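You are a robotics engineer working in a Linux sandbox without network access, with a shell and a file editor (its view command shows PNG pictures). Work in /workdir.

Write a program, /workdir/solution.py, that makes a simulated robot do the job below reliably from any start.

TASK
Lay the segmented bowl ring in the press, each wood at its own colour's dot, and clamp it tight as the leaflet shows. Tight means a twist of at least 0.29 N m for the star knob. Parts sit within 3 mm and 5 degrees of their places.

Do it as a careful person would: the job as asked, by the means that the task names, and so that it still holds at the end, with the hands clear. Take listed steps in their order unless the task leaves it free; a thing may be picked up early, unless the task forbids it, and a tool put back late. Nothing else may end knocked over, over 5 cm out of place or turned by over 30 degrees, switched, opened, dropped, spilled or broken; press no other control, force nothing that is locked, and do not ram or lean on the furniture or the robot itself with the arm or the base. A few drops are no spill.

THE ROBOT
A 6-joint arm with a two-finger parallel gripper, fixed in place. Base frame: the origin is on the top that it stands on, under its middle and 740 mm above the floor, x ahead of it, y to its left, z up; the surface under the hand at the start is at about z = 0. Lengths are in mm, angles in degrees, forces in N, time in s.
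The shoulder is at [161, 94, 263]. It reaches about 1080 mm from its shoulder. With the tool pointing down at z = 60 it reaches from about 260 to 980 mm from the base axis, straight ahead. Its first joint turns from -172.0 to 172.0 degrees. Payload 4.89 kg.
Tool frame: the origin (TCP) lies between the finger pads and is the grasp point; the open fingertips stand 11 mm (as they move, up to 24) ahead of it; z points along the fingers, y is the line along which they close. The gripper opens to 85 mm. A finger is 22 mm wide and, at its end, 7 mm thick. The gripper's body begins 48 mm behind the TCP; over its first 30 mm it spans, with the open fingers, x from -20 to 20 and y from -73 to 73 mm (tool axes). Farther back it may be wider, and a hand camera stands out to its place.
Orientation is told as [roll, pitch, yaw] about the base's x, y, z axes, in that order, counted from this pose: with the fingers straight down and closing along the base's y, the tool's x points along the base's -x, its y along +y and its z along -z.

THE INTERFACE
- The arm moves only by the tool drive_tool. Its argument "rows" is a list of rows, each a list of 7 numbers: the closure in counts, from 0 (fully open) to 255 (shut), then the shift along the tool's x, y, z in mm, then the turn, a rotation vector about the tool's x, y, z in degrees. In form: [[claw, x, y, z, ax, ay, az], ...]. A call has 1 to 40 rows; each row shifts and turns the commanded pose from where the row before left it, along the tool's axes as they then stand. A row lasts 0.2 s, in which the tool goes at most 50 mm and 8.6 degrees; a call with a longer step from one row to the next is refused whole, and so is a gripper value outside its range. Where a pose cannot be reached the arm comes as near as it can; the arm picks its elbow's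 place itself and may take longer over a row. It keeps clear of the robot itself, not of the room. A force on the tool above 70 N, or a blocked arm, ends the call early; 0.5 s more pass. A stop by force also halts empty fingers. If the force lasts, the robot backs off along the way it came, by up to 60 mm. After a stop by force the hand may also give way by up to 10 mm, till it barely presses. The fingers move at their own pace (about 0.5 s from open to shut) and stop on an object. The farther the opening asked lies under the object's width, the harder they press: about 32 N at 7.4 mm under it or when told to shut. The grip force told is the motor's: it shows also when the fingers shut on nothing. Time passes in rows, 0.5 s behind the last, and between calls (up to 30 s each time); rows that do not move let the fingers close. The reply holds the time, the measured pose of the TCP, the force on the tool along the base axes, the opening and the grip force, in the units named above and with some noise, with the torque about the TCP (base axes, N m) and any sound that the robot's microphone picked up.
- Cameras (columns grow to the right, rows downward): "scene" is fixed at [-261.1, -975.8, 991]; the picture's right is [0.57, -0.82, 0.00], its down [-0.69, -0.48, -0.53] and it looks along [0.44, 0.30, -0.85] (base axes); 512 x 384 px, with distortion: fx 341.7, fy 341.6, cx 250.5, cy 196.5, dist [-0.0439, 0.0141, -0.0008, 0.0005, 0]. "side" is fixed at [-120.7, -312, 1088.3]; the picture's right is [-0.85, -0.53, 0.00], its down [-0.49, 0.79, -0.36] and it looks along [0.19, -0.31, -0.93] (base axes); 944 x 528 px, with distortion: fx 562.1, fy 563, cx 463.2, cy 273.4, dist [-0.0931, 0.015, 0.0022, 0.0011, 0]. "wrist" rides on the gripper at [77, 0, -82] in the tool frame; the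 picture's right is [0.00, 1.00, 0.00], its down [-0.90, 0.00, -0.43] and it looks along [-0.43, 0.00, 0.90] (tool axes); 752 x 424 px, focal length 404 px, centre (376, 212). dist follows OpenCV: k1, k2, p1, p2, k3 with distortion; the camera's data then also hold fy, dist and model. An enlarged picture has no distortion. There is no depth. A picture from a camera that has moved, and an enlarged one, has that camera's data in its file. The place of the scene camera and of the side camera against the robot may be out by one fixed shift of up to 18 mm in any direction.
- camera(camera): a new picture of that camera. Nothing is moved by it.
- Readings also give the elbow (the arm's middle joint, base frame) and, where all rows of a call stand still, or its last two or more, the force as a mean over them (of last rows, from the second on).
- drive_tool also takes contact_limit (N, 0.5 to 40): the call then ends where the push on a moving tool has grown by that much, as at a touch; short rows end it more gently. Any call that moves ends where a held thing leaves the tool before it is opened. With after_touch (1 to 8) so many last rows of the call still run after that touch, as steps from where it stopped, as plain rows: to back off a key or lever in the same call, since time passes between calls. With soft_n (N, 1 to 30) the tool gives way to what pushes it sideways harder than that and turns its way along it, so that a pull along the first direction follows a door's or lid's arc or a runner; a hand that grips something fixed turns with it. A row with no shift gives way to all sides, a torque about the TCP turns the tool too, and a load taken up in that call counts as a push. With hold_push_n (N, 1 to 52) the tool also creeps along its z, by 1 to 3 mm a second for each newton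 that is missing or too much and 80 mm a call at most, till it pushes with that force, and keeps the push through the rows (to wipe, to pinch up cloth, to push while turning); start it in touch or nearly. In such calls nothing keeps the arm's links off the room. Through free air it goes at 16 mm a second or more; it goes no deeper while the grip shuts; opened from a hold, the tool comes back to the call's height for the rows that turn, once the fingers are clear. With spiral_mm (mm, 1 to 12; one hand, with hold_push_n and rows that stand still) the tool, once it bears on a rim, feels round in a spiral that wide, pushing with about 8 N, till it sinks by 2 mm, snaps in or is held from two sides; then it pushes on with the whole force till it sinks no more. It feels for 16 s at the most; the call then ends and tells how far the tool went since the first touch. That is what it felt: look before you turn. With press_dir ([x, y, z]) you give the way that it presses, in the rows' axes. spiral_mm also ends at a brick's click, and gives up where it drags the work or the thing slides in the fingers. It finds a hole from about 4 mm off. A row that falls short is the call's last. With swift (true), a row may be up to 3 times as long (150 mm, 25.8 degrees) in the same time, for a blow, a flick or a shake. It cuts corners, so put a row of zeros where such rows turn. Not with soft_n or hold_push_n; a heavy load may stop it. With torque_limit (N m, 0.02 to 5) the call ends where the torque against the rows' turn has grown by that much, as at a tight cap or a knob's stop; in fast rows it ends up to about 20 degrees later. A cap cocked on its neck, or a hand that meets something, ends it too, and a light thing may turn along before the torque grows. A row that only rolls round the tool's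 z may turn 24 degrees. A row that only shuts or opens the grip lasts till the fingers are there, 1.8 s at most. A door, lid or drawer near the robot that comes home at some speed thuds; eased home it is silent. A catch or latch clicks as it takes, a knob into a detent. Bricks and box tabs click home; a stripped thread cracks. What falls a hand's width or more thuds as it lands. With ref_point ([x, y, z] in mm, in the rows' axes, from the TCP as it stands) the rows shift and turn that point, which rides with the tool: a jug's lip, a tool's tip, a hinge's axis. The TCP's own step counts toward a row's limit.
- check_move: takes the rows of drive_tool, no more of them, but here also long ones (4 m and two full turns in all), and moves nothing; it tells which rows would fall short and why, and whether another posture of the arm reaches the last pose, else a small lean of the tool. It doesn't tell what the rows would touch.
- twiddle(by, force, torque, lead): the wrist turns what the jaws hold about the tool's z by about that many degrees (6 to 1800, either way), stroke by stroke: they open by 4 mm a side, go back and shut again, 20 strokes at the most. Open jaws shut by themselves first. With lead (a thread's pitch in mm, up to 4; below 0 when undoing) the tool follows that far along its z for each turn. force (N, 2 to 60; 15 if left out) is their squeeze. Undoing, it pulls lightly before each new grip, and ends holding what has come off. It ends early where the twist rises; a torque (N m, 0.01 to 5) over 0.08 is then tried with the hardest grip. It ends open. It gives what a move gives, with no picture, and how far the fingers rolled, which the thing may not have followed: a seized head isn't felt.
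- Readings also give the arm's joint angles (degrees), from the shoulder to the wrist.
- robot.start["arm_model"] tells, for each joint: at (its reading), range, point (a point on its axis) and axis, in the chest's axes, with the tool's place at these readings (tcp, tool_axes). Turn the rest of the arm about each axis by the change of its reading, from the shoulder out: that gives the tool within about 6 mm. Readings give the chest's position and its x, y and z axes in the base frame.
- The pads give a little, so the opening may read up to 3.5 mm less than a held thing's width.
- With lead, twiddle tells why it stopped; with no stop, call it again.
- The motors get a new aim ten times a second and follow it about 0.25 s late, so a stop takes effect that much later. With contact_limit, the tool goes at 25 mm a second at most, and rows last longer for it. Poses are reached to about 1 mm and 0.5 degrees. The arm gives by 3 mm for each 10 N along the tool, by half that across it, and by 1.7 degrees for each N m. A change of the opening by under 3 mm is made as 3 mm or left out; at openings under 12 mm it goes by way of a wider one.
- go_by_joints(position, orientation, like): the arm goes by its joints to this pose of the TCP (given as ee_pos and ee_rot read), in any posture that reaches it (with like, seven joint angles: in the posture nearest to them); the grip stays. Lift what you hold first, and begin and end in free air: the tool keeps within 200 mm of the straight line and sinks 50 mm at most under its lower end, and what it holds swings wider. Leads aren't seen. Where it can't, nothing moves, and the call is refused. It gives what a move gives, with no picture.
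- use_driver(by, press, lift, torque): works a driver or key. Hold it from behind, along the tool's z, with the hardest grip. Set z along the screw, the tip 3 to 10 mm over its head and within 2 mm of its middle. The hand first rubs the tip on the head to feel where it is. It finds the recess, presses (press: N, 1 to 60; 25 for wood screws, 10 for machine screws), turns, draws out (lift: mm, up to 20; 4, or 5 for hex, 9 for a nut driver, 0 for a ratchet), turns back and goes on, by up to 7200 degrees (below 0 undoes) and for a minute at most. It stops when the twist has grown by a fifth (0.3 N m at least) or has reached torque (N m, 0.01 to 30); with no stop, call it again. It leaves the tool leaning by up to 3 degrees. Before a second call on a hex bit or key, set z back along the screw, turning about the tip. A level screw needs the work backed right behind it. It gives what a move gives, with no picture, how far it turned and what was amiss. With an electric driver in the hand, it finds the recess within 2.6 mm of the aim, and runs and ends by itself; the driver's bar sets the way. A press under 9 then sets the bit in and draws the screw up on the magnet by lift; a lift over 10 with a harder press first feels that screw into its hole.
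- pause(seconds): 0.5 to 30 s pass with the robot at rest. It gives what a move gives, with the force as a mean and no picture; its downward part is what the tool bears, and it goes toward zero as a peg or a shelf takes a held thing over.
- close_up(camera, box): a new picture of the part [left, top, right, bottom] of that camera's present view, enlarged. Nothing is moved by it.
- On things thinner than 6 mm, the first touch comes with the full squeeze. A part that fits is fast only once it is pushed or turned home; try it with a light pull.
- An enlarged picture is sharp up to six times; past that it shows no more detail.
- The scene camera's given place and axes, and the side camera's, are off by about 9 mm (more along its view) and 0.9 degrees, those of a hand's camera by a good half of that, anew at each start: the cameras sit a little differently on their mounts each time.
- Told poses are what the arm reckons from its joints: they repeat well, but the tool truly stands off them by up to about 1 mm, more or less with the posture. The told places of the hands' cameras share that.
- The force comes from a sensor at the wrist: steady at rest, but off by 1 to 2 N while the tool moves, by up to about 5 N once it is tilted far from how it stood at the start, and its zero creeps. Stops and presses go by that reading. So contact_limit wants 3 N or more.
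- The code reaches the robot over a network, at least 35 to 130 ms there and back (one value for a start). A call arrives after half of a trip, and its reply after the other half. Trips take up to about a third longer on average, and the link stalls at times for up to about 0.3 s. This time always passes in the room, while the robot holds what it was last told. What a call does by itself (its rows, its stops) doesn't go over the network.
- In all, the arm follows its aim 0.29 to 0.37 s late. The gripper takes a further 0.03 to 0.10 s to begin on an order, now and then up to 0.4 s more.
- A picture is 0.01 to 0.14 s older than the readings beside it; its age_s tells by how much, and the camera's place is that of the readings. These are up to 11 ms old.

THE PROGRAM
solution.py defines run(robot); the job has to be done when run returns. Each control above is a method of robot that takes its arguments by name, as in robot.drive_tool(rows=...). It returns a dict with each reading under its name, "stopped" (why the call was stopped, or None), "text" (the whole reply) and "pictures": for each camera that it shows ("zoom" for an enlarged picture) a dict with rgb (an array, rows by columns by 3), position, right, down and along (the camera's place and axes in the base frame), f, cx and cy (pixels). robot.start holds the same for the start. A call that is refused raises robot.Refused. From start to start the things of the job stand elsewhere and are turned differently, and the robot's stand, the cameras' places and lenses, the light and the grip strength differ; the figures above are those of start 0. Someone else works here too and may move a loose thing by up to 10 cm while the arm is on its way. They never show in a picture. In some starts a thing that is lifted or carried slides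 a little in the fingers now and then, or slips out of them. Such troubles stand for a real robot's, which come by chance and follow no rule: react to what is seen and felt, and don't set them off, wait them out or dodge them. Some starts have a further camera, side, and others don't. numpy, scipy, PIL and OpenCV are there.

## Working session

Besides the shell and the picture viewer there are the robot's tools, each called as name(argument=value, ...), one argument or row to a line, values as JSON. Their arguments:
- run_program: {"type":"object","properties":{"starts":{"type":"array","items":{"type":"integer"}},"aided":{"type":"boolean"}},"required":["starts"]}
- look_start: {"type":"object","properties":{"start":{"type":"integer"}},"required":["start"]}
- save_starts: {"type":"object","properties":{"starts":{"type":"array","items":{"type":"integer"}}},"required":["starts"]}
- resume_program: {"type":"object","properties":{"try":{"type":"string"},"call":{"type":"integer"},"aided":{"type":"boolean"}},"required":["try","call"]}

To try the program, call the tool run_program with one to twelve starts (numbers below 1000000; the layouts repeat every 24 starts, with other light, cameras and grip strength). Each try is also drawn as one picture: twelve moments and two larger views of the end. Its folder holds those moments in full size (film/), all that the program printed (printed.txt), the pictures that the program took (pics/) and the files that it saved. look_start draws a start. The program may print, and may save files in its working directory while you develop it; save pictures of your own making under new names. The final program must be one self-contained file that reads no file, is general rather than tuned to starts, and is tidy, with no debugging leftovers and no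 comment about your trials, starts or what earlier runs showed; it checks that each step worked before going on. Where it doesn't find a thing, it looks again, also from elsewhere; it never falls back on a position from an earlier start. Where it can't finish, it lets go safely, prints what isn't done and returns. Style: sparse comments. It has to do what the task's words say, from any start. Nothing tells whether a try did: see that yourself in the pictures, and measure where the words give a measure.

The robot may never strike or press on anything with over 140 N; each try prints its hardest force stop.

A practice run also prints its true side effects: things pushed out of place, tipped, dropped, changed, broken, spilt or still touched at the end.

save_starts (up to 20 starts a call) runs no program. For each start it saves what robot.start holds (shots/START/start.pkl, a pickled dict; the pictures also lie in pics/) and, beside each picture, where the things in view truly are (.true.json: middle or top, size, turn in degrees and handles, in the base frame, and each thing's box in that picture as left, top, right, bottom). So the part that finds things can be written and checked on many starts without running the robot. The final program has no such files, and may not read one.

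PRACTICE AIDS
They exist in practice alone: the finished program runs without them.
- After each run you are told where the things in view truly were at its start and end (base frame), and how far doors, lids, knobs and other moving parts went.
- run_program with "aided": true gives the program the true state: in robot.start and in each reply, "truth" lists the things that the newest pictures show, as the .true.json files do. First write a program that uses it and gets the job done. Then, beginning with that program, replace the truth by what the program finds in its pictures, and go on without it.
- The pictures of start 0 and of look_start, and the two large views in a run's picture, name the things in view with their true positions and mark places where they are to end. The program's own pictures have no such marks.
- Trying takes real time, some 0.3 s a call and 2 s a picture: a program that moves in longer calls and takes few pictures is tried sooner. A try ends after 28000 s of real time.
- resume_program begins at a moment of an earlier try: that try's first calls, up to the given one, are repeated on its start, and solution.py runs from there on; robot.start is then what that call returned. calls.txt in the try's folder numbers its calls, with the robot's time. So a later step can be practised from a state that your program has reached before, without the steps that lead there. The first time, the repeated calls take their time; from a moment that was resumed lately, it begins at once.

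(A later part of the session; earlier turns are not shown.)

```bash
cd /workdir && ls -R runs/003_start1; cat runs/003_start1/calls.txt; cat runs/003_start1/printed.txt | head -20
```

```text
runs/003_start1:
calls.txt
film
film.png
pics
printed.txt
solution.py

runs/003_start1/film:
00_0s.png
01_0s.png
02_0s.png
03_0s.png
04_0s.png
05_0s.png
06_1s.png
07_1s.png
08_1s.png
09_1s.png
10_1s.png
11_1s.png

runs/003_start1/pics:
000_scene.json
000_scene.png
000_side.json
000_side.png
000_wrist.json
000_wrist.png
001_zoom.json
001_zoom.png
002_zoom.json
002_zoom.png
003_zoom.json
003_zoom.png
004_zoom.json
004_zoom.png
005_zoom.json
005_zoom.png
006_zoom.json
006_zoom.png
1 0.1 s close_up
2 0.2 s close_up
3 0.3 s close_up
4 0.3 s close_up
5 0.4 s close_up
6 0.5 s close_up
2.51 times; it has an f, cx and cy of its own
{'position': array([  71.5, -597.3, 1090.8]), 'right': array([ 0.2955, -0.9553,  0.    ]), 'down': array([-0.9367, -0.2897, -0.1968]), 'along': array([ 0.188 ,  0.0581, -0.9804]), 'f': 1758.1, 'cx': 609.8, 'cy': 328.4, 'age_s': 0.097, 'rgb': (523, 944, 3)}
[{'name': 'maple segment', 'centre': [277.0, -713.0, 11.0], 'size': [24.0, 45.0, 22.0], 'yaw': 13.0, 'tilt': 0, 'foot_top_z': [0.0, 22.0]}, {'name': 'walnut segment', 'centre': [185.0, -708.0, 11.0], 'size': [24.0, 45.0, 22.0], 'yaw': -157.0, 'tilt': 0, 'foot_top_z': [0.0, 22.0]}, {'name': 'maple segment', 'centre': [350.0, -798.0, 11.0], 'size': [24.0, 45.0, 22.0], 'yaw': 91.0, 'tilt': 0, 'foot_top_z': [0.0, 22.0]}, {'name': 'padauk segment', 'centre': [365.0, -635.0, 11.0], 'size': [24.0, 45.0, 22.0], 'yaw': 115.0, 'tilt': 0, 'foot_top_z': [0.0, 22.0]}, {'name': 'maple segment', 'centre': [306.0, -579.0, 11.0], 'size': [24.0, 45.0, 22.0], 'yaw': 80.0, 'tilt': 0, 'foot_top_z': [0.0, 22.0]}, {'name': 'walnut segment',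 'centre': [282.0, -783.0, 11.0], 'size': [24.0, 45.0, 22.0], 'yaw': -180.0, 'tilt': 0, 'foot_top_z': [0.0, 22.0]}, {'name': 'maple segment', 'centre': [385.0, -697.0, 11.0], 'size': [24.0, 45.0, 22.0], 'yaw': 21.0, 'tilt': 0, 'foot_top_z': [0.0, 22.0]}, {'name': 'padauk segment', 'centre': [132.0, -514.0, 11.0], 'size': [24.0, 45.0, 22.0], 'yaw': 92.0, 'tilt': 0, 'foot_top_z': [0.0, 22.0]}, {'name': 'maple segment', 'centre': [176.0, -599.0, 11.0], 'size': [24.0, 45.0, 22.0], 'yaw': 39.0, 'tilt': 0, 'foot_top_z': [0.0, 22.0]}, {'name': 'walnut segment', 'centre': [272.0, -897.0, 11.0], 'size': [24.0, 45.0, 22.0], 'yaw': 165.0, 'tilt': 0, 'foot_top_z': [0.0, 22.0]}, {'name': 'maple segment', 'centre': [525.0, -801.0, 11.0], 'size': [24.0, 45.0, 22.0], 'yaw': 31.0, 'tilt': 0, 'foot_top_z': [0.0, 22.0]}, {'name': 'padauk segment', 'centre': [223.0, -790.0, 11.0], 'size': [24.0, 45.0, 22.0], 'yaw': -18.0, 'tilt': 0, 'foot_top_z': [0.0, 22.0]}, {'name': 'pressure disc', 'centre': [375.0, -115.0, 16.0], 'size': [152.0, 152.0, 32.0], 'yaw': 76.0, 'tilt': 0, 'foot_top_z': [0.0, 32.0]}, {'name': 'steel collar', 'centre': [123.0, -425.0, 5.0], 'size': [34.0, 34.0, 10.0], 'yaw': -56.0, 'tilt': 0, 'foot_top_z': [0.0, 10.0]}, {'name': 'star knob', 'centre': [72.0, -274.0, 12.0], 'size': [50.0, 50.0, 24.0], 'yaw': -127.0, 'tilt': 0, 'foot_top_z': [0.0, 24.0]}, {'name': 'green pencil', 'centre': [419.0, 35.0, 86.0], 'size': [8.0, 8.0, 160.0], 'yaw': 90.0, 'tilt': 1, 'foot_top_z': [6.0, 166.0]}]
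['Refused', 'start']
```

View /workdir/runs/003_start1/film.png

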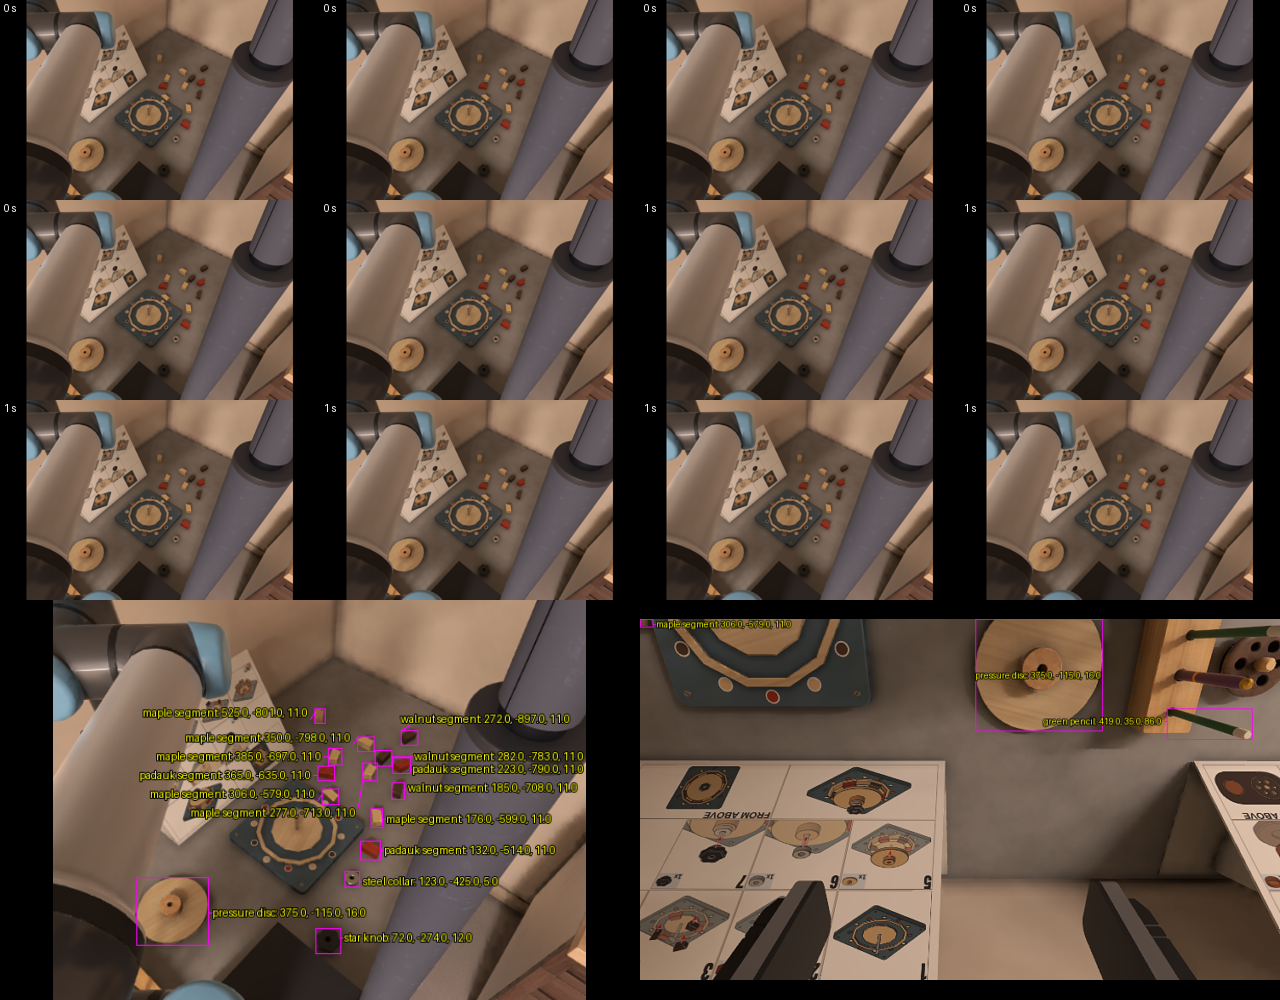

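View /workdir/runs/003_start1/pics/001_zoom.png

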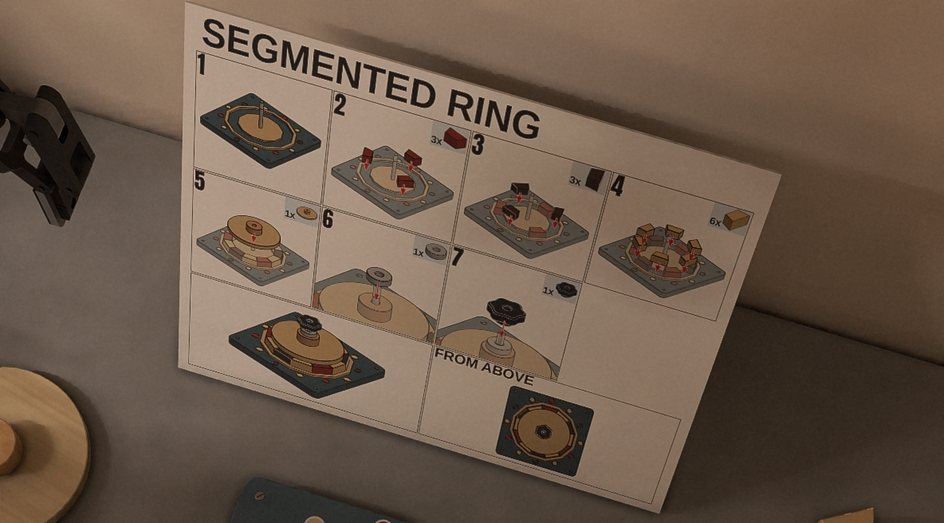

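View /workdir/runs/003_start1/pics/002_zoom.png

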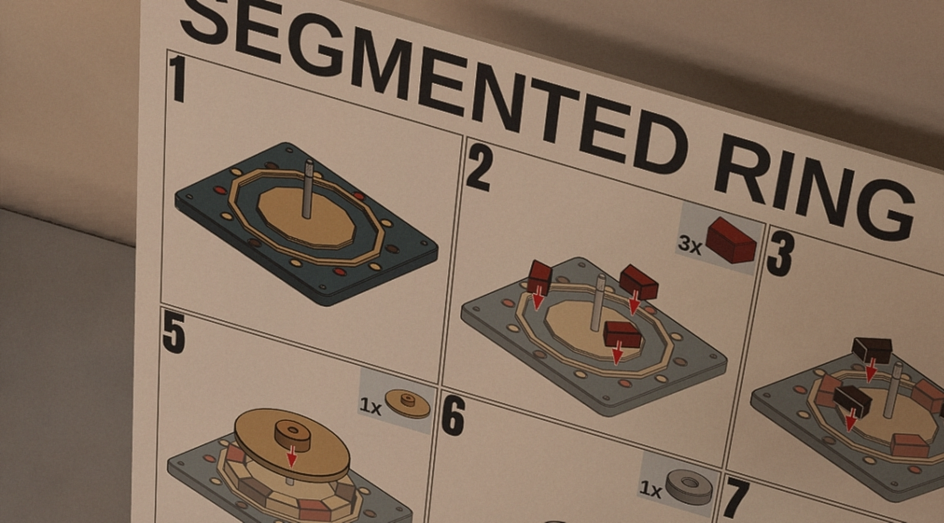

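View /workdir/runs/003_start1/pics/003_zoom.png

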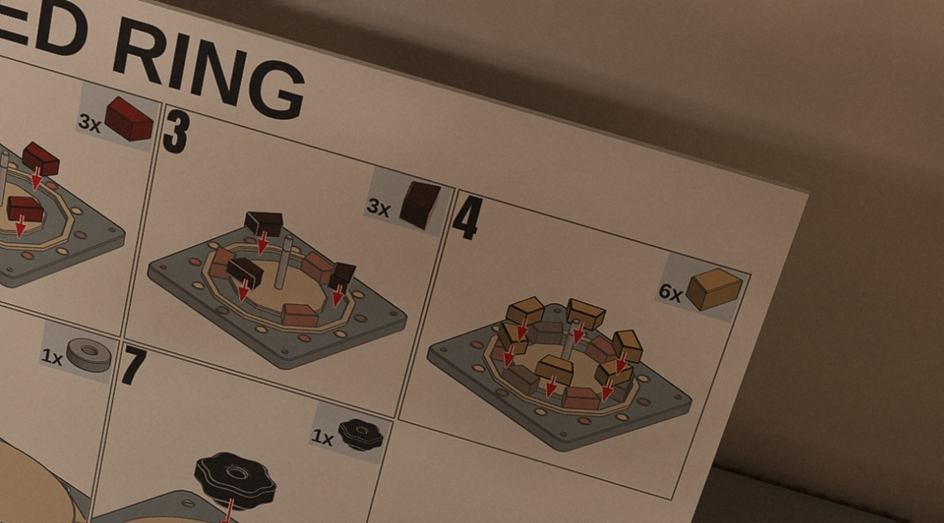

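View /workdir/runs/003_start1/pics/004_zoom.png

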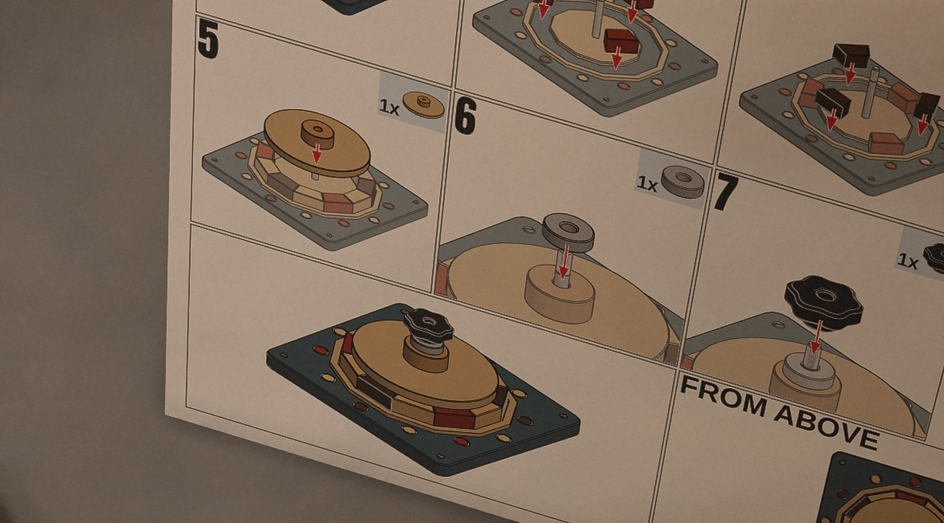

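View /workdir/runs/003_start1/pics/006_zoom.png

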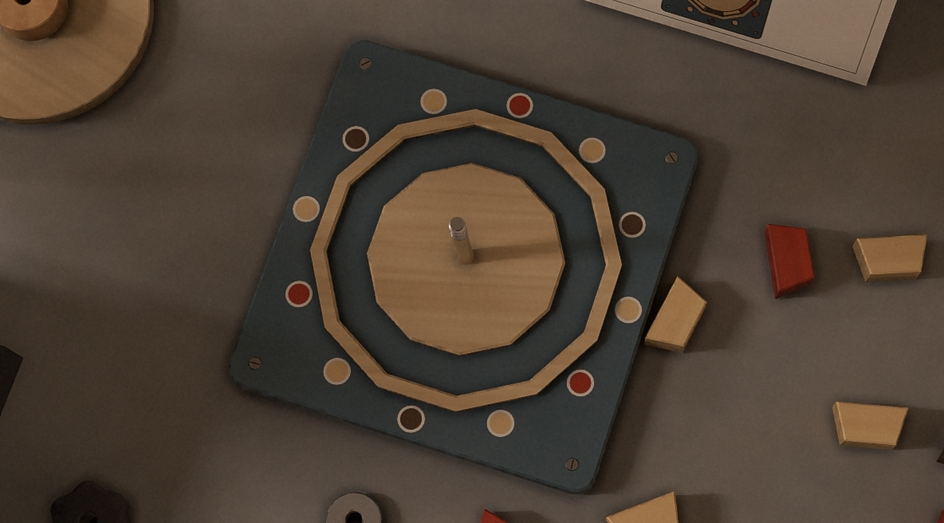

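```bash
cd /workdir && cat > tmp/lay.py <<'E'
import pickle, numpy as np, json, glob
for i in range(24):
    th={}
    for f in glob.glob(f'shots/{i}/pics/*.true.json'):
        for t in json.load(open(f))['things']:
            th[(t['name'],tuple(t['centre']))]=t
    seg=np.array([k[1] for k in th if 'segment' in k[0]])
    d=np.linalg.norm(seg[:,None,:2]-seg[None,:,:2],axis=2)+np.eye(len(seg))*1e3
    s=pickle.load(open(f'shots/{i}/start.pkl','rb'))
    sh=np.array(s['arm_model']['point'][0])
    print(i,len(seg),'z',set(seg[:,2]),'mind %.0f'%d.min(),'x',seg[:,0].min(),seg[:,0].max(),'y',seg[:,1].min(),seg[:,1].max(),'rmax %.0f'%np.hypot(seg[:,0]-60,seg[:,1]).max(),[(k[0],k[1]) for k in th if 'segment' not in k[0]], sh, s['chest position'], set((tuple(t['size'])) for t in th.values() if 'pencil' not in t['name']) if i<2 else '')
E
python3 tmp/lay.py
```

```text
0 12 z {np.float64(11.0)} mind 70 x 29.0 473.0 y -970.0 -715.0 rmax 1022 [('pressure disc', (322.0, -314.0, 16.0)), ('steel collar', (45.0, -597.0, 5.0)), ('star knob', (109.0, -242.0, 12.0)), ('green pencil', (369.0, -65.0, 86.0))] [60.  0.  0.] [-0.2, -0.2, 263.1] {(24.0, 45.0, 22.0), (152.0, 152.0, 32.0), (34.0, 34.0, 10.0), (50.0, 50.0, 24.0)}
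1 12 z {np.float64(11.0)} mind 59 x 132.0 525.0 y -897.0 -514.0 rmax 926 [('pressure disc', (375.0, -115.0, 16.0)), ('steel collar', (123.0, -425.0, 5.0)), ('star knob', (72.0, -274.0, 12.0)), ('green pencil', (419.0, 35.0, 86.0))] [60.  0.  0.] [-0.1, -0.0, 263.0] {(24.0, 45.0, 22.0), (152.0, 152.0, 32.0), (34.0, 34.0, 10.0), (50.0, 50.0, 24.0)}
2 12 z {np.float64(11.0)} mind 61 x 47.0 416.0 y -988.0 -698.0 rmax 996 [('pressure disc', (297.0, -256.0, 16.0)), ('steel collar', (48.0, -520.0, 5.0)), ('star knob', (77.0, -447.0, 12.0)), ('green pencil', (369.0, -115.0, 86.0))] [60.  0.  0.] [0.2, -0.1, 263.0] 
3 12 z {np.float64(11.0)} mind 55 x 133.0 528.0 y -927.0 -673.0 rmax 978 [('pressure disc', (273.0, -268.0, 16.0)), ('steel collar', (102.0, -423.0, 5.0)), ('star knob', (17.0, -397.0, 12.0))] [60.  0.  0.] [0.1, 0.1, 263.1] 
4 12 z {np.float64(11.0)} mind 63 x 69.0 464.0 y -993.0 -662.0 rmax 1019 [('pressure disc', (360.0, -306.0, 16.0)), ('steel collar', (456.0, -585.0, 5.0)), ('star knob', (186.0, -351.0, 12.0))] [60.  0.  0.] [-0.0, -0.0, 263.2] 
5 12 z {np.float64(11.0)} mind 71 x 118.0 572.0 y -935.0 -608.0 rmax 1016 [('pressure disc', (373.0, -246.0, 16.0)), ('steel collar', (134.0, -434.0, 5.0)), ('star knob', (150.0, -251.0, 12.0))] [60.  0.  0.] [0.1, -0.1, 263.1] 
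6 12 z {np.float64(11.0)} mind 73 x 42.0 435.0 y -929.0 -658.0 rmax 962 [('pressure disc', (333.0, -182.0, 16.0)), ('steel collar', (182.0, -231.0, 5.0)), ('star knob', (298.0, -317.0, 12.0))] [60.  0.  0.] [0.1, 0.1, 262.8] 
7 12 z {np.float64(11.0)} mind 63 x 31.0 429.0 y -934.0 -572.0 rmax 952 [('pressure disc', (272.0, -213.0, 16.0)), ('steel collar', (42.0, -493.0, 5.0)), ('star knob', (123.0, -272.0, 12.0))] [60.  0.  0.] [0.0, -0.1, 263.0] 
8 13 z {np.float64(11.0), np.float64(133.0)} mind 61 x 60.0 583.0 y -887.0 -451.0 rmax 931 [('pressure disc', (344.0, -187.0, 16.0)), ('steel collar', (196.0, -285.0, 5.0)), ('star knob', (90.0, -384.0, 12.0))] [60.  0.  0.] [0.1, -0.1, 263.0] 
9 12 z {np.float64(11.0)} mind 57 x 605.0 951.0 y -541.0 -277.0 rmax 1029 [('pressure disc', (488.0, 28.0, 16.0)), ('steel collar', (642.0, -15.0, 5.0)), ('star knob', (535.0, -404.0, 12.0))] [60.  0.  0.] [0.1, 0.2, 262.9] 
10 13 z {np.float64(11.0), np.float64(133.0)} mind 62 x 127.0 584.0 y -853.0 -440.0 rmax 894 [('pressure disc', (344.0, -149.0, 16.0)), ('steel collar', (180.0, -185.0, 5.0)), ('star knob', (70.0, -362.0, 12.0))] [60.  0.  0.] [-0.1, -0.1, 263.1] 
11 13 z {np.float64(11.0), np.float64(133.0)} mind 62 x 27.0 540.0 y -981.0 -433.0 rmax 1006 [('pressure disc', (303.0, -339.0, 16.0)), ('steel collar', (55.0, -551.0, 5.0)), ('star knob', (154.0, -247.0, 12.0))] [60.  0.  0.] [-0.0, 0.0, 263.0] 
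12 12 z {np.float64(11.0)} mind 68 x 83.0 455.0 y -866.0 -460.0 rmax 910 [('pressure disc', (314.0, -156.0, 16.0)), ('steel collar', (128.0, -303.0, 5.0)), ('star knob', (223.0, -280.0, 12.0))] [60.  0.  0.] [-0.0, 0.2, 262.9] 
13 13 z {np.float64(11.0), np.float64(133.0)} mind 61 x 47.0 559.0 y -847.0 -548.0 rmax 961 [('pressure disc', (409.0, -192.0, 16.0)), ('steel collar', (114.0, -253.0, 5.0)), ('star knob', (246.0, -117.0, 12.0))] [60.  0.  0.] [-0.0, -0.1, 262.9] 
14 12 z {np.float64(11.0)} mind 67 x 649.0 929.0 y -629.0 -278.0 rmax 991 [('pressure disc', (331.0, -55.0, 16.0)), ('steel collar', (464.0, -102.0, 5.0)), ('star knob', (435.0, -335.0, 12.0))] [60.  0.  0.] [-0.1, 0.2, 263.1] 
15 12 z {np.float64(11.0)} mind 55 x -5.0 486.0 y -949.0 -676.0 rmax 1012 [('pressure disc', (457.0, -210.0, 16.0)), ('steel collar', (411.0, -370.0, 5.0)), ('star knob', (81.0, -405.0, 12.0))] [60.  0.  0.] [-0.2, -0.2, 263.0] 
16 12 z {np.float64(11.0)} mind 66 x 34.0 460.0 y -983.0 -637.0 rmax 995 [('pressure disc', (341.0, -331.0, 16.0)), ('steel collar', (216.0, -380.0, 5.0)), ('star knob', (108.0, -417.0, 12.0)), ('green pencil', (369.0, -115.0, 86.0))] [60.  0.  0.] [-0.1, -0.2, 263.0] 
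17 13 z {np.float64(11.0), np.float64(133.0)} mind 49 x 110.0 558.0 y -818.0 -528.0 rmax 885 [('pressure disc', (411.0, -186.0, 16.0)), ('steel collar', (120.0, -277.0, 5.0)), ('star knob', (210.0, -95.0, 12.0))] [60.  0.  0.] [0.0, 0.1, 263.1] 
18 13 z {np.float64(11.0), np.float64(133.0)} mind 54 x 39.0 584.0 y -957.0 -530.0 rmax 993 [('pressure disc', (334.0, -211.0, 16.0)), ('steel collar', (92.0, -348.0, 5.0)), ('star knob', (103.0, -532.0, 12.0))] [60.  0.  0.] [-0.1, -0.2, 263.0] 
19 12 z {np.float64(11.0)} mind 60 x -1.0 469.0 y -989.0 -651.0 rmax 1010 [('pressure disc', (279.0, -309.0, 16.0)), ('steel collar', (104.0, -486.0, 5.0)), ('star knob', (26.0, -442.0, 12.0)), ('green pencil', (369.0, -115.0, 86.0))] [60.  0.  0.] [0.0, 0.0, 263.0] 
20 12 z {np.float64(11.0)} mind 58 x 613.0 1025.0 y -571.0 -276.0 rmax 1047 [('pressure disc', (370.0, -47.0, 16.0)), ('steel collar', (487.0, -132.0, 5.0)), ('star knob', (587.0, -25.0, 12.0)), ('green pencil', (413.0, 179.0, 86.0))] [60.  0.  0.] [-0.1, 0.1, 263.0] 
21 13 z {np.float64(11.0), np.float64(133.0)} mind 59 x 143.0 551.0 y -983.0 -633.0 rmax 1020 [('pressure disc', (398.0, -277.0, 16.0)), ('steel collar', (30.0, -578.0, 5.0)), ('star knob', (202.0, -295.0, 12.0))] [60.  0.  0.] [-0.0, 0.0, 263.2] 
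22 12 z {np.float64(11.0)} mind 52 x 17.0 413.0 y -924.0 -718.0 rmax 989 [('pressure disc', (298.0, -354.0, 16.0)), ('steel collar', (74.0, -421.0, 5.0)), ('star knob', (167.0, -234.0, 12.0))] [60.  0.  0.] [0.0, 0.0, 263.0] 
23 13 z {np.float64(11.0), np.float64(133.0)} mind 68 x -33.0 518.0 y -986.0 -444.0 rmax 995 [('pressure disc', (275.0, -205.0, 16.0)), ('steel collar', (170.0, -364.0, 5.0)), ('star knob', (15.0, -441.0, 12.0))] [60.  0.  0.] [0.1, -0.0, 263.2] 
```

View /workdir/tmp/m_scene_12.png

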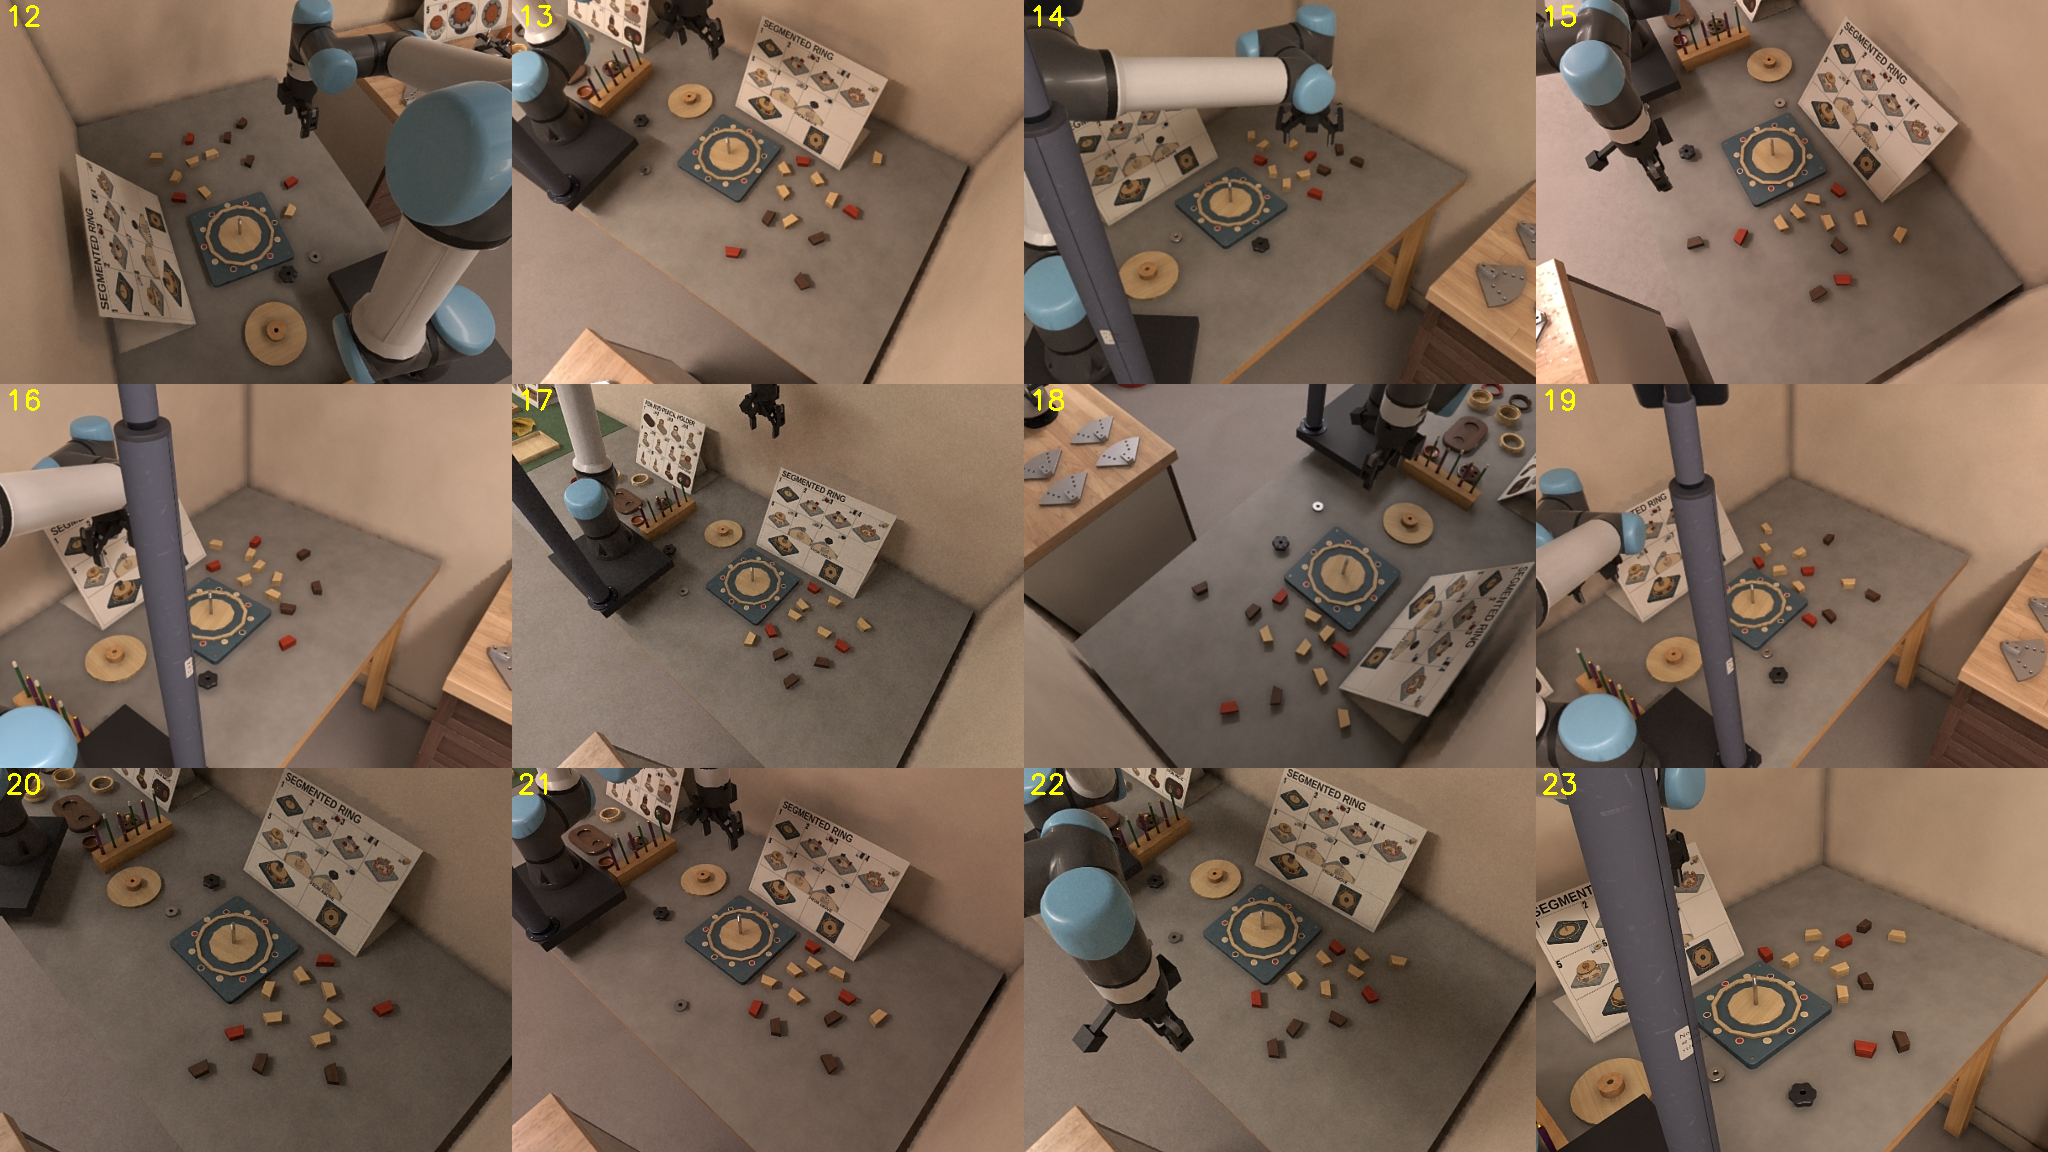

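```bash
cd /workdir && grep -o '{"name": "[a-z ]*segment", "centre": \[[^]]*133.0\][^}]*}' shots/8/pics/*.true.json | head; cat > base.py <<'E'
import numpy as np, pickle
from scipy.spatial.transform import Rotation as Rot
R0=np.diag([-1.,1.,-1.])
def rot_of(rpy): return Rot.from_euler('xyz',rpy,degrees=True).as_matrix()@R0
def down(yaw,tilt=0.):
    return Rot.from_euler('z',yaw,degrees=True).as_matrix()@Rot.from_euler('y',tilt,degrees=True).as_matrix()@R0
class Arm:
    def __init__(s,robot):
        s.r=robot; s.claw=0; s.take(robot.start); s.n=0
    def take(s,rep):
        s.last=rep
        if 'ee_pos' in rep:
            s.p=np.array(rep['ee_pos'],float); s.R=rot_of(rep['ee_rot'])
        return rep
    def rows(s,p,R,step=45,claw=None):
        if claw is not None: s.claw=claw
        d=np.array(p,float)-s.p; rv=Rot.from_matrix(s.R.T@R).as_rotvec()
        n=int(max(1,np.ceil(np.linalg.norm(d)/step),np.ceil(np.degrees(np.linalg.norm(rv))/8.4)))
        out=[];Rc=s.R
        for i in range(n):
            out.append([s.claw,*(Rc.T@d/n).tolist(),*np.degrees(rv/n).tolist()])
            Rc=Rc@Rot.from_rotvec(rv/n).as_matrix()
        return out
    def go(s,p,R,step=45,claw=None,**kw):
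        rows=s.rows(p,R,step,claw)
        for k in range(0,len(rows),40):
            rep=s.take(s.r.drive_tool(rows=rows[k:k+40],**kw))
        e=Rot.from_matrix(s.R@R.T).as_rotvec(degrees=True)
        print('go',np.round(p,1),'err',np.round(s.p-p,1),np.round(e,2),'F',rep['wrist_force'],rep['stopped'],list(rep['pictures']),rep['time_s'])
        return rep
    def save(s,rep,name=None):
        s.n+=1
        pickle.dump({'rep':rep,'arm':{k:v for k,v in s.last.items() if k!='pictures'}},open(f'rec_{s.n:03d}{name or ""}.pkl','wb'))
def ray(c,u,v):
    return np.array(c['along'])+np.array(c['right'])*(u-c['cx'])/c['f']+np.array(c['down'])*(v-c['cy'])/c['f']
def hit(c,u,v,z):
    d=ray(c,u,v); return c['position']+d*(z-c['position'][2])/d[2]
E
python3 -c "
from base import *
s=pickle.load(open('shots/1/start.pkl','rb'))
print(hit(s['pictures']['side'],418,252,20))
m=s['arm_model']; P=np.array(m['point']); print(np.linalg.norm(np.diff(P,axis=0),axis=1), np.linalg.norm(P[-1]-m['tcp']))
"
cat > explore1.py <<'E'
import time, os
def run(robot):
    a=Arm(robot)
    print(os.getcwd(), os.listdir('.'))
    C=np.array([290.,-440,0])
    t=time.time()
    rep=a.go([C[0]-60,C[1],300],down(0)); print(rep['text'], time.time()-t)
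    a.save(rep)
    for yaw,h,tilt in ((0,200,0),(-60,200,0),(-120,200,0),(-180,200,0),(-90,200,20),(0,200,20),(60,200,0),(0,130,0)):
        R=down(yaw,tilt)
        cam=R@np.array([77,0,-82.]); al=R@np.array([-.43,0,.9])
        p=C+np.array([0,0,18])-al*(h+cam[2]-18)/(-al[2])-cam
        a.go(p,R)
        a.go(p,R)
        t=time.time()
        rep=robot.camera(camera='wrist'); a.save(rep); print(time.time()-t, rep['text'])
    rep=robot.close_up(camera='wrist',box=[276,150,476,270]); a.save(rep); print(rep['text'])
E
cat base.py explore1.py > solution.py
```

```text
[ 291.60324008 -436.07141831   20.        ]
[137.96626399   0.         444.72515108 391.94592739 127.05388621
 141.44465349] 142.00070422360588
```

run_program(
  starts=[1],
)

```text
start 1: the program ran to its end; ended at 29 s after 26 calls; force stops 0; side effects: none; picture: runs/005_start1/film.png
truly, at the start (base frame, mm): maple segment middle [277.0, -713.0, 11.0], turned 13.0 degrees; walnut segment middle [185.0, -708.0, 11.0], turned -157.0 degrees; maple segment middle [350.0, -798.0, 11.0], turned 91.0 degrees; padauk segment middle [365.0, -635.0, 11.0], turned 115.0 degrees; maple segment middle [306.0, -579.0, 11.0], turned 80.0 degrees; walnut segment middle [282.0, -783.0, 11.0], turned -180.0 degrees; maple segment middle [385.0, -697.0, 11.0], turned 21.0 degrees; padauk segment middle [132.0, -514.0, 11.0], turned 92.0 degrees; maple segment middle [176.0, -599.0, 11.0], turned 39.0 degrees; walnut segment middle [272.0, -897.0, 11.0], turned 165.0 degrees; maple segment middle [525.0, -801.0, 11.0], turned 31.0 degrees; padauk segment middle [223.0, -790.0, 11.0], turned -18.0 degrees; pressure disc middle [375.0, -115.0, 16.0], turned 76.0 degrees; steel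 collar middle [123.0, -425.0, 5.0], turned -56.0 degrees; star knob middle [72.0, -274.0, 12.0], turned -127.0 degrees; green pencil middle [419.0, 35.0, 86.0], turned 90.0 degrees
truly, at the end (base frame, mm): maple segment middle [277.0, -713.0, 11.0], turned 13.0 degrees; walnut segment middle [185.0, -708.0, 11.0], turned -157.0 degrees; maple segment middle [350.0, -798.0, 11.0], turned 91.0 degrees; padauk segment middle [365.0, -635.0, 11.0], turned 115.0 degrees; maple segment middle [306.0, -579.0, 11.0], turned 80.0 degrees; walnut segment middle [282.0, -783.0, 11.0], turned -180.0 degrees; maple segment middle [385.0, -697.0, 11.0], turned 21.0 degrees; padauk segment middle [132.0, -514.0, 11.0], turned 92.0 degrees; maple segment middle [176.0, -599.0, 11.0], turned 39.0 degrees; walnut segment middle [272.0, -897.0, 11.0], turned 165.0 degrees; maple segment middle [525.0, -801.0, 11.0], turned 31.0 degrees; padauk segment middle [223.0, -790.0, 11.0], turned -18.0 degrees; pressure disc middle [375.0, -115.0, 16.0], turned 76.0 degrees; steel collar middle [123.0, -425.0, 5.0], turned -56.0 degrees; star knob middle [72.0, -274.0, 12.0], turned -127.0 degrees; segment press leaflet middle [591.0, -440.0, 133.0], turned -90.0 degrees
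/workdir/runs/005_start1 ['.link', 'solution.py', 'printed.txt', 'pics']
go [ 230. -440.  300.] err [-0.7 -0.4  0.4] [0.1 0.  0. ] F [-0.2, 0.2, 0.1] None [] 2.1
time_s: 2.1
ee_pos: [229.3, -440.4, 300.4]
ee_rot: [0.1, 0.0, 0.0]
wrist_force: [-0.2, 0.2, 0.1]
torque: [-0.02, 0.0, -0.01]
grip_width: 85.3
gripper_force: 0.1
joint angles: [-85.5, -1.5, 0.0, 113.3, 111.7, 90.0, -85.5]
elbow: [66.0, 11.9, 688.1]
joints allow a turn about the tool's z of: [260.0, -90.0]
chest position: [-0.1, -0.0, 263.0]
chest axes: [[1.0, -0.0001, 0.0], [0.0001, 1.0, 0.0], [0.0, 0.0, 1.0]] 1.348435640335083
go [ 240.9 -440.   200. ] err [ 0.6  0.1 -0.7] [0.  0.2 0. ] F [-0.5, 0.0, 0.6] None [] 3.6
go [ 240.9 -440.   200. ] err [-0.3 -0.7  0.5] [-0.1  0.1  0. ] F [0.1, 0.3, 0.3] None [] 4.5
1.1616284847259521 taken
go [ 265.4 -397.4  200. ] err [-0.3  0.2  0.2] [-0.17 -0.1  -0.3 ] F [-0.4, -0.6, -0.5] None [] 6.9
go [ 265.4 -397.4  200. ] err [ 0.8  0.1 -0.6] [-0.17 -0.1   0.3 ] F [-0.4, -0.2, -0.2] None [] 7.8
0.9314124584197998 taken
go [ 314.6 -397.4  200. ] err [-0.4 -0.2 -0.1] [0.32 0.16 0.2 ] F [-0.8, -0.4, 0.0] None [] 10.2
go [ 314.6 -397.4  200. ] err [-0.5 -0.3  0. ] [-0.1  -0.17 -0.3 ] F [-0.9, -0.3, 0.0] None [] 11.1
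0.9801852703094482 taken
go [ 339.1 -440.   200. ] err [0.7 0.4 0.4] [0.2 0.2 0.1] F [-0.9, 0.4, -0.1] None [] 13.5
go [ 339.1 -440.   200. ] err [-0.2  0.1  0.5] [-0.2 -0.2  0.2] F [-0.3, 0.8, 0.6] None [] 14.4
1.0133419036865234 taken
go [ 290.  -456.6  200. ] err [ 0.2  0.1 -0.3] [ 0.3   0.09 -0.17] F [-1.4, 1.2, -0.5] None [] 17.4
go [ 290.  -456.6  200. ] err [ 0.1  0.1 -0.3] [-0.1  -0.28 -0.2 ] F [-1.0, 1.2, -0.6] None [] 18.3
0.9155406951904297 taken
go [ 306.6 -440.   200. ] err [-0.4 -0.1  0.3] [-0.09  0.4   0.33] F [-1.4, 1.4, 0.1] None [] 21.2
go [ 306.6 -440.   200. ] err [0.3 0.5 0.3] [ 0.19 -0.   -0.17] F [-1.1, 1.0, 0.3] None [] 22.1
0.8729040622711182 taken
go [ 265.4 -482.6  200. ] err [-0.  -0.4 -0.7] [-0.29 -0.3   0.  ] F [0.1, 0.4, 0.2] None [] 24.5
go [ 265.4 -482.6  200. ] err [ 0.1 -0.1  0.5] [ 0.09 -0.05  0.  ] F [-0.4, 0.1, -0.5] None [] 25.4
1.1216158866882324 taken
go [ 274.3 -440.   130. ] err [-0.6  0.7 -0.3] [0.1 0.  0. ] F [-0.2, -0.3, 0.2] None [] 27.8
go [ 274.3 -440.   130. ] err [ 0.1 -0.4 -0.2] [ 0.1  0.1 -0. ] F [-0.1, -0.4, 0.6] None [] 28.8
0.8282468318939209 taken
3.53 times; it has an f, cx and cy of its own
```

```bash
cd /workdir && ls runs/005_start1 runs/005_start1/pics; grep -h -o '{"name": "segment press leaflet"[^}]*}' shots/*/pics/*.true.json | sort -u; python3 -c "
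import cv2,numpy as np,glob
f=sorted(glob.glob('runs/005_start1/pics/*_wrist.png'))[1:]
ims=[cv2.imread(x) for x in f]
cv2.imwrite('tmp/a.png',np.vstack([np.hstack(ims[i:i+2]) for i in range(0,8,2)]))"
```

```text
runs/005_start1:
calls.txt
film
film.png
pics
printed.txt
rec_001.pkl
rec_002.pkl
rec_003.pkl
rec_004.pkl
rec_005.pkl
rec_006.pkl
rec_007.pkl
rec_008.pkl
rec_009.pkl
rec_010.pkl
solution.py

runs/005_start1/pics:
000_scene.json
000_scene.png
000_side.json
000_side.png
000_wrist.json
000_wrist.png
004_wrist.json
004_wrist.png
008_wrist.json
008_wrist.png
011_wrist.json
011_wrist.png
015_wrist.json
015_wrist.png
018_wrist.json
018_wrist.png
022_wrist.json
022_wrist.png
025_wrist.json
025_wrist.png
029_wrist.json
029_wrist.png
030_zoom.json
030_zoom.png
{"name": "segment press leaflet", "centre": [518.0, -444.0, 133.0], "size": [420.0, 193.0, 265.0], "yaw": -88.0, "tilt": 0, "foot_top_z": [0.0, 265.0], "box": [-13, 73, 208, 276]}
{"name": "segment press leaflet", "centre": [518.0, -444.0, 133.0], "size": [420.0, 193.0, 265.0], "yaw": -88.0, "tilt": 0, "foot_top_z": [0.0, 265.0], "box": [369, 7, 603, 206]}
{"name": "segment press leaflet", "centre": [518.0, -444.0, 133.0], "size": [420.0, 193.0, 265.0], "yaw": -88.0, "tilt": 0, "foot_top_z": [0.0, 265.0], "box": [45, 150, 655, 424]}
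{"name": "segment press leaflet", "centre": [540.0, -433.0, 133.0], "size": [420.0, 193.0, 265.0], "yaw": -91.0, "tilt": 0, "foot_top_z": [0.0, 265.0], "box": [0, 0, 540, 302]}
{"name": "segment press leaflet", "centre": [540.0, -433.0, 133.0], "size": [420.0, 193.0, 265.0], "yaw": -91.0, "tilt": 0, "foot_top_z": [0.0, 265.0], "box": [231, 83, 429, 305]}
{"name": "segment press leaflet", "centre": [540.0, -433.0, 133.0], "size": [420.0, 193.0, 265.0], "yaw": -91.0, "tilt": 0, "foot_top_z": [0.0, 265.0], "box": [28, 57, 176, 318]}
{"name": "segment press leaflet", "centre": [551.0, -633.0, 133.0], "size": [420.0, 193.0, 265.0], "yaw": -92.0, "tilt": 0, "foot_top_z": [0.0, 265.0], "box": [0, 219, 411, 424]}
{"name": "segment press leaflet", "centre": [551.0, -633.0, 133.0], "size": [420.0, 193.0, 265.0], "yaw": -92.0, "tilt": 0, "foot_top_z": [0.0, 265.0], "box": [236, 29, 399, 194]}
{"name": "segment press leaflet", "centre": [551.0, -633.0, 133.0], "size": [420.0, 193.0, 265.0], "yaw": -92.0, "tilt": 0, "foot_top_z": [0.0, 265.0], "box": [390, 12, 609, 187]}
{"name": "segment press leaflet", "centre": [558.0, -528.0, 133.0], "size": [420.0, 193.0, 265.0], "yaw": -87.0, "tilt": 0, "foot_top_z": [0.0, 265.0], "box": [0, 0, 320, 213]}
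{"name": "segment press leaflet", "centre": [558.0, -528.0, 133.0], "size": [420.0, 193.0, 265.0], "yaw": -87.0, "tilt": 0, "foot_top_z": [0.0, 265.0], "box": [244, 83, 385, 215]}
{"name": "segment press leaflet", "centre": [558.0, -528.0, 133.0], "size": [420.0, 193.0, 265.0], "yaw": -87.0, "tilt": 0, "foot_top_z": [0.0, 265.0], "box": [314, 39, 533, 218]}
{"name": "segment press leaflet", "centre": [559.0, -548.0, 133.0], "size": [420.0, 193.0, 265.0], "yaw": -94.0, "tilt": 0, "foot_top_z": [0.0, 265.0], "box": [0, 197, 410, 424]}
{"name": "segment press leaflet", "centre": [559.0, -548.0, 133.0], "size": [420.0, 193.0, 265.0], "yaw": -94.0, "tilt": 0, "foot_top_z": [0.0, 265.0], "box": [223, 15, 376, 170]}
{"name": "segment press leaflet", "centre": [559.0, -548.0, 133.0], "size": [420.0, 193.0, 265.0], "yaw": -94.0, "tilt": 0, "foot_top_z": [0.0, 265.0], "box": [320, 386, 557, 489]}
{"name": "segment press leaflet", "centre": [583.0, -451.0, 133.0], "size": [420.0, 193.0, 265.0], "yaw": -91.0, "tilt": 0, "foot_top_z": [0.0, 265.0], "box": [0, 82, 485, 424]}
{"name": "segment press leaflet", "centre": [583.0, -451.0, 133.0], "size": [420.0, 193.0, 265.0], "yaw": -91.0, "tilt": 0, "foot_top_z": [0.0, 265.0], "box": [110, 31, 385, 322]}
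{"name": "segment press leaflet", "centre": [583.0, -451.0, 133.0], "size": [420.0, 193.0, 265.0], "yaw": -91.0, "tilt": 0, "foot_top_z": [0.0, 265.0], "box": [229, 29, 368, 186]}
{"name": "segment press leaflet", "centre": [584.0, -440.0, 133.0], "size": [420.0, 193.0, 265.0], "yaw": -87.0, "tilt": 0, "foot_top_z": [0.0, 265.0], "box": [157, 212, 529, 424]}
{"name": "segment press leaflet", "centre": [584.0, -440.0, 133.0], "size": [420.0, 193.0, 265.0], "yaw": -87.0, "tilt": 0, "foot_top_z": [0.0, 265.0], "box": [221, 17, 373, 160]}
{"name": "segment press leaflet", "centre": [584.0, -440.0, 133.0], "size": [420.0, 193.0, 265.0], "yaw": -87.0, "tilt": 0, "foot_top_z": [0.0, 265.0], "box": [543, 43, 711, 295]}
{"name": "segment press leaflet", "centre": [584.0, -530.0, 133.0], "size": [420.0, 193.0, 265.0], "yaw": -90.0, "tilt": 0, "foot_top_z": [0.0, 265.0], "box": [315, 177, 511, 361]}
{"name": "segment press leaflet", "centre": [584.0, -530.0, 133.0], "size": [420.0, 193.0, 265.0], "yaw": -90.0, "tilt": 0, "foot_top_z": [0.0, 265.0], "box": [397, 13, 595, 188]}
{"name": "segment press leaflet", "centre": [584.0, -530.0, 133.0], "size": [420.0, 193.0, 265.0], "yaw": -90.0, "tilt": 0, "foot_top_z": [0.0, 265.0], "box": [66, 267, 471, 424]}
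```

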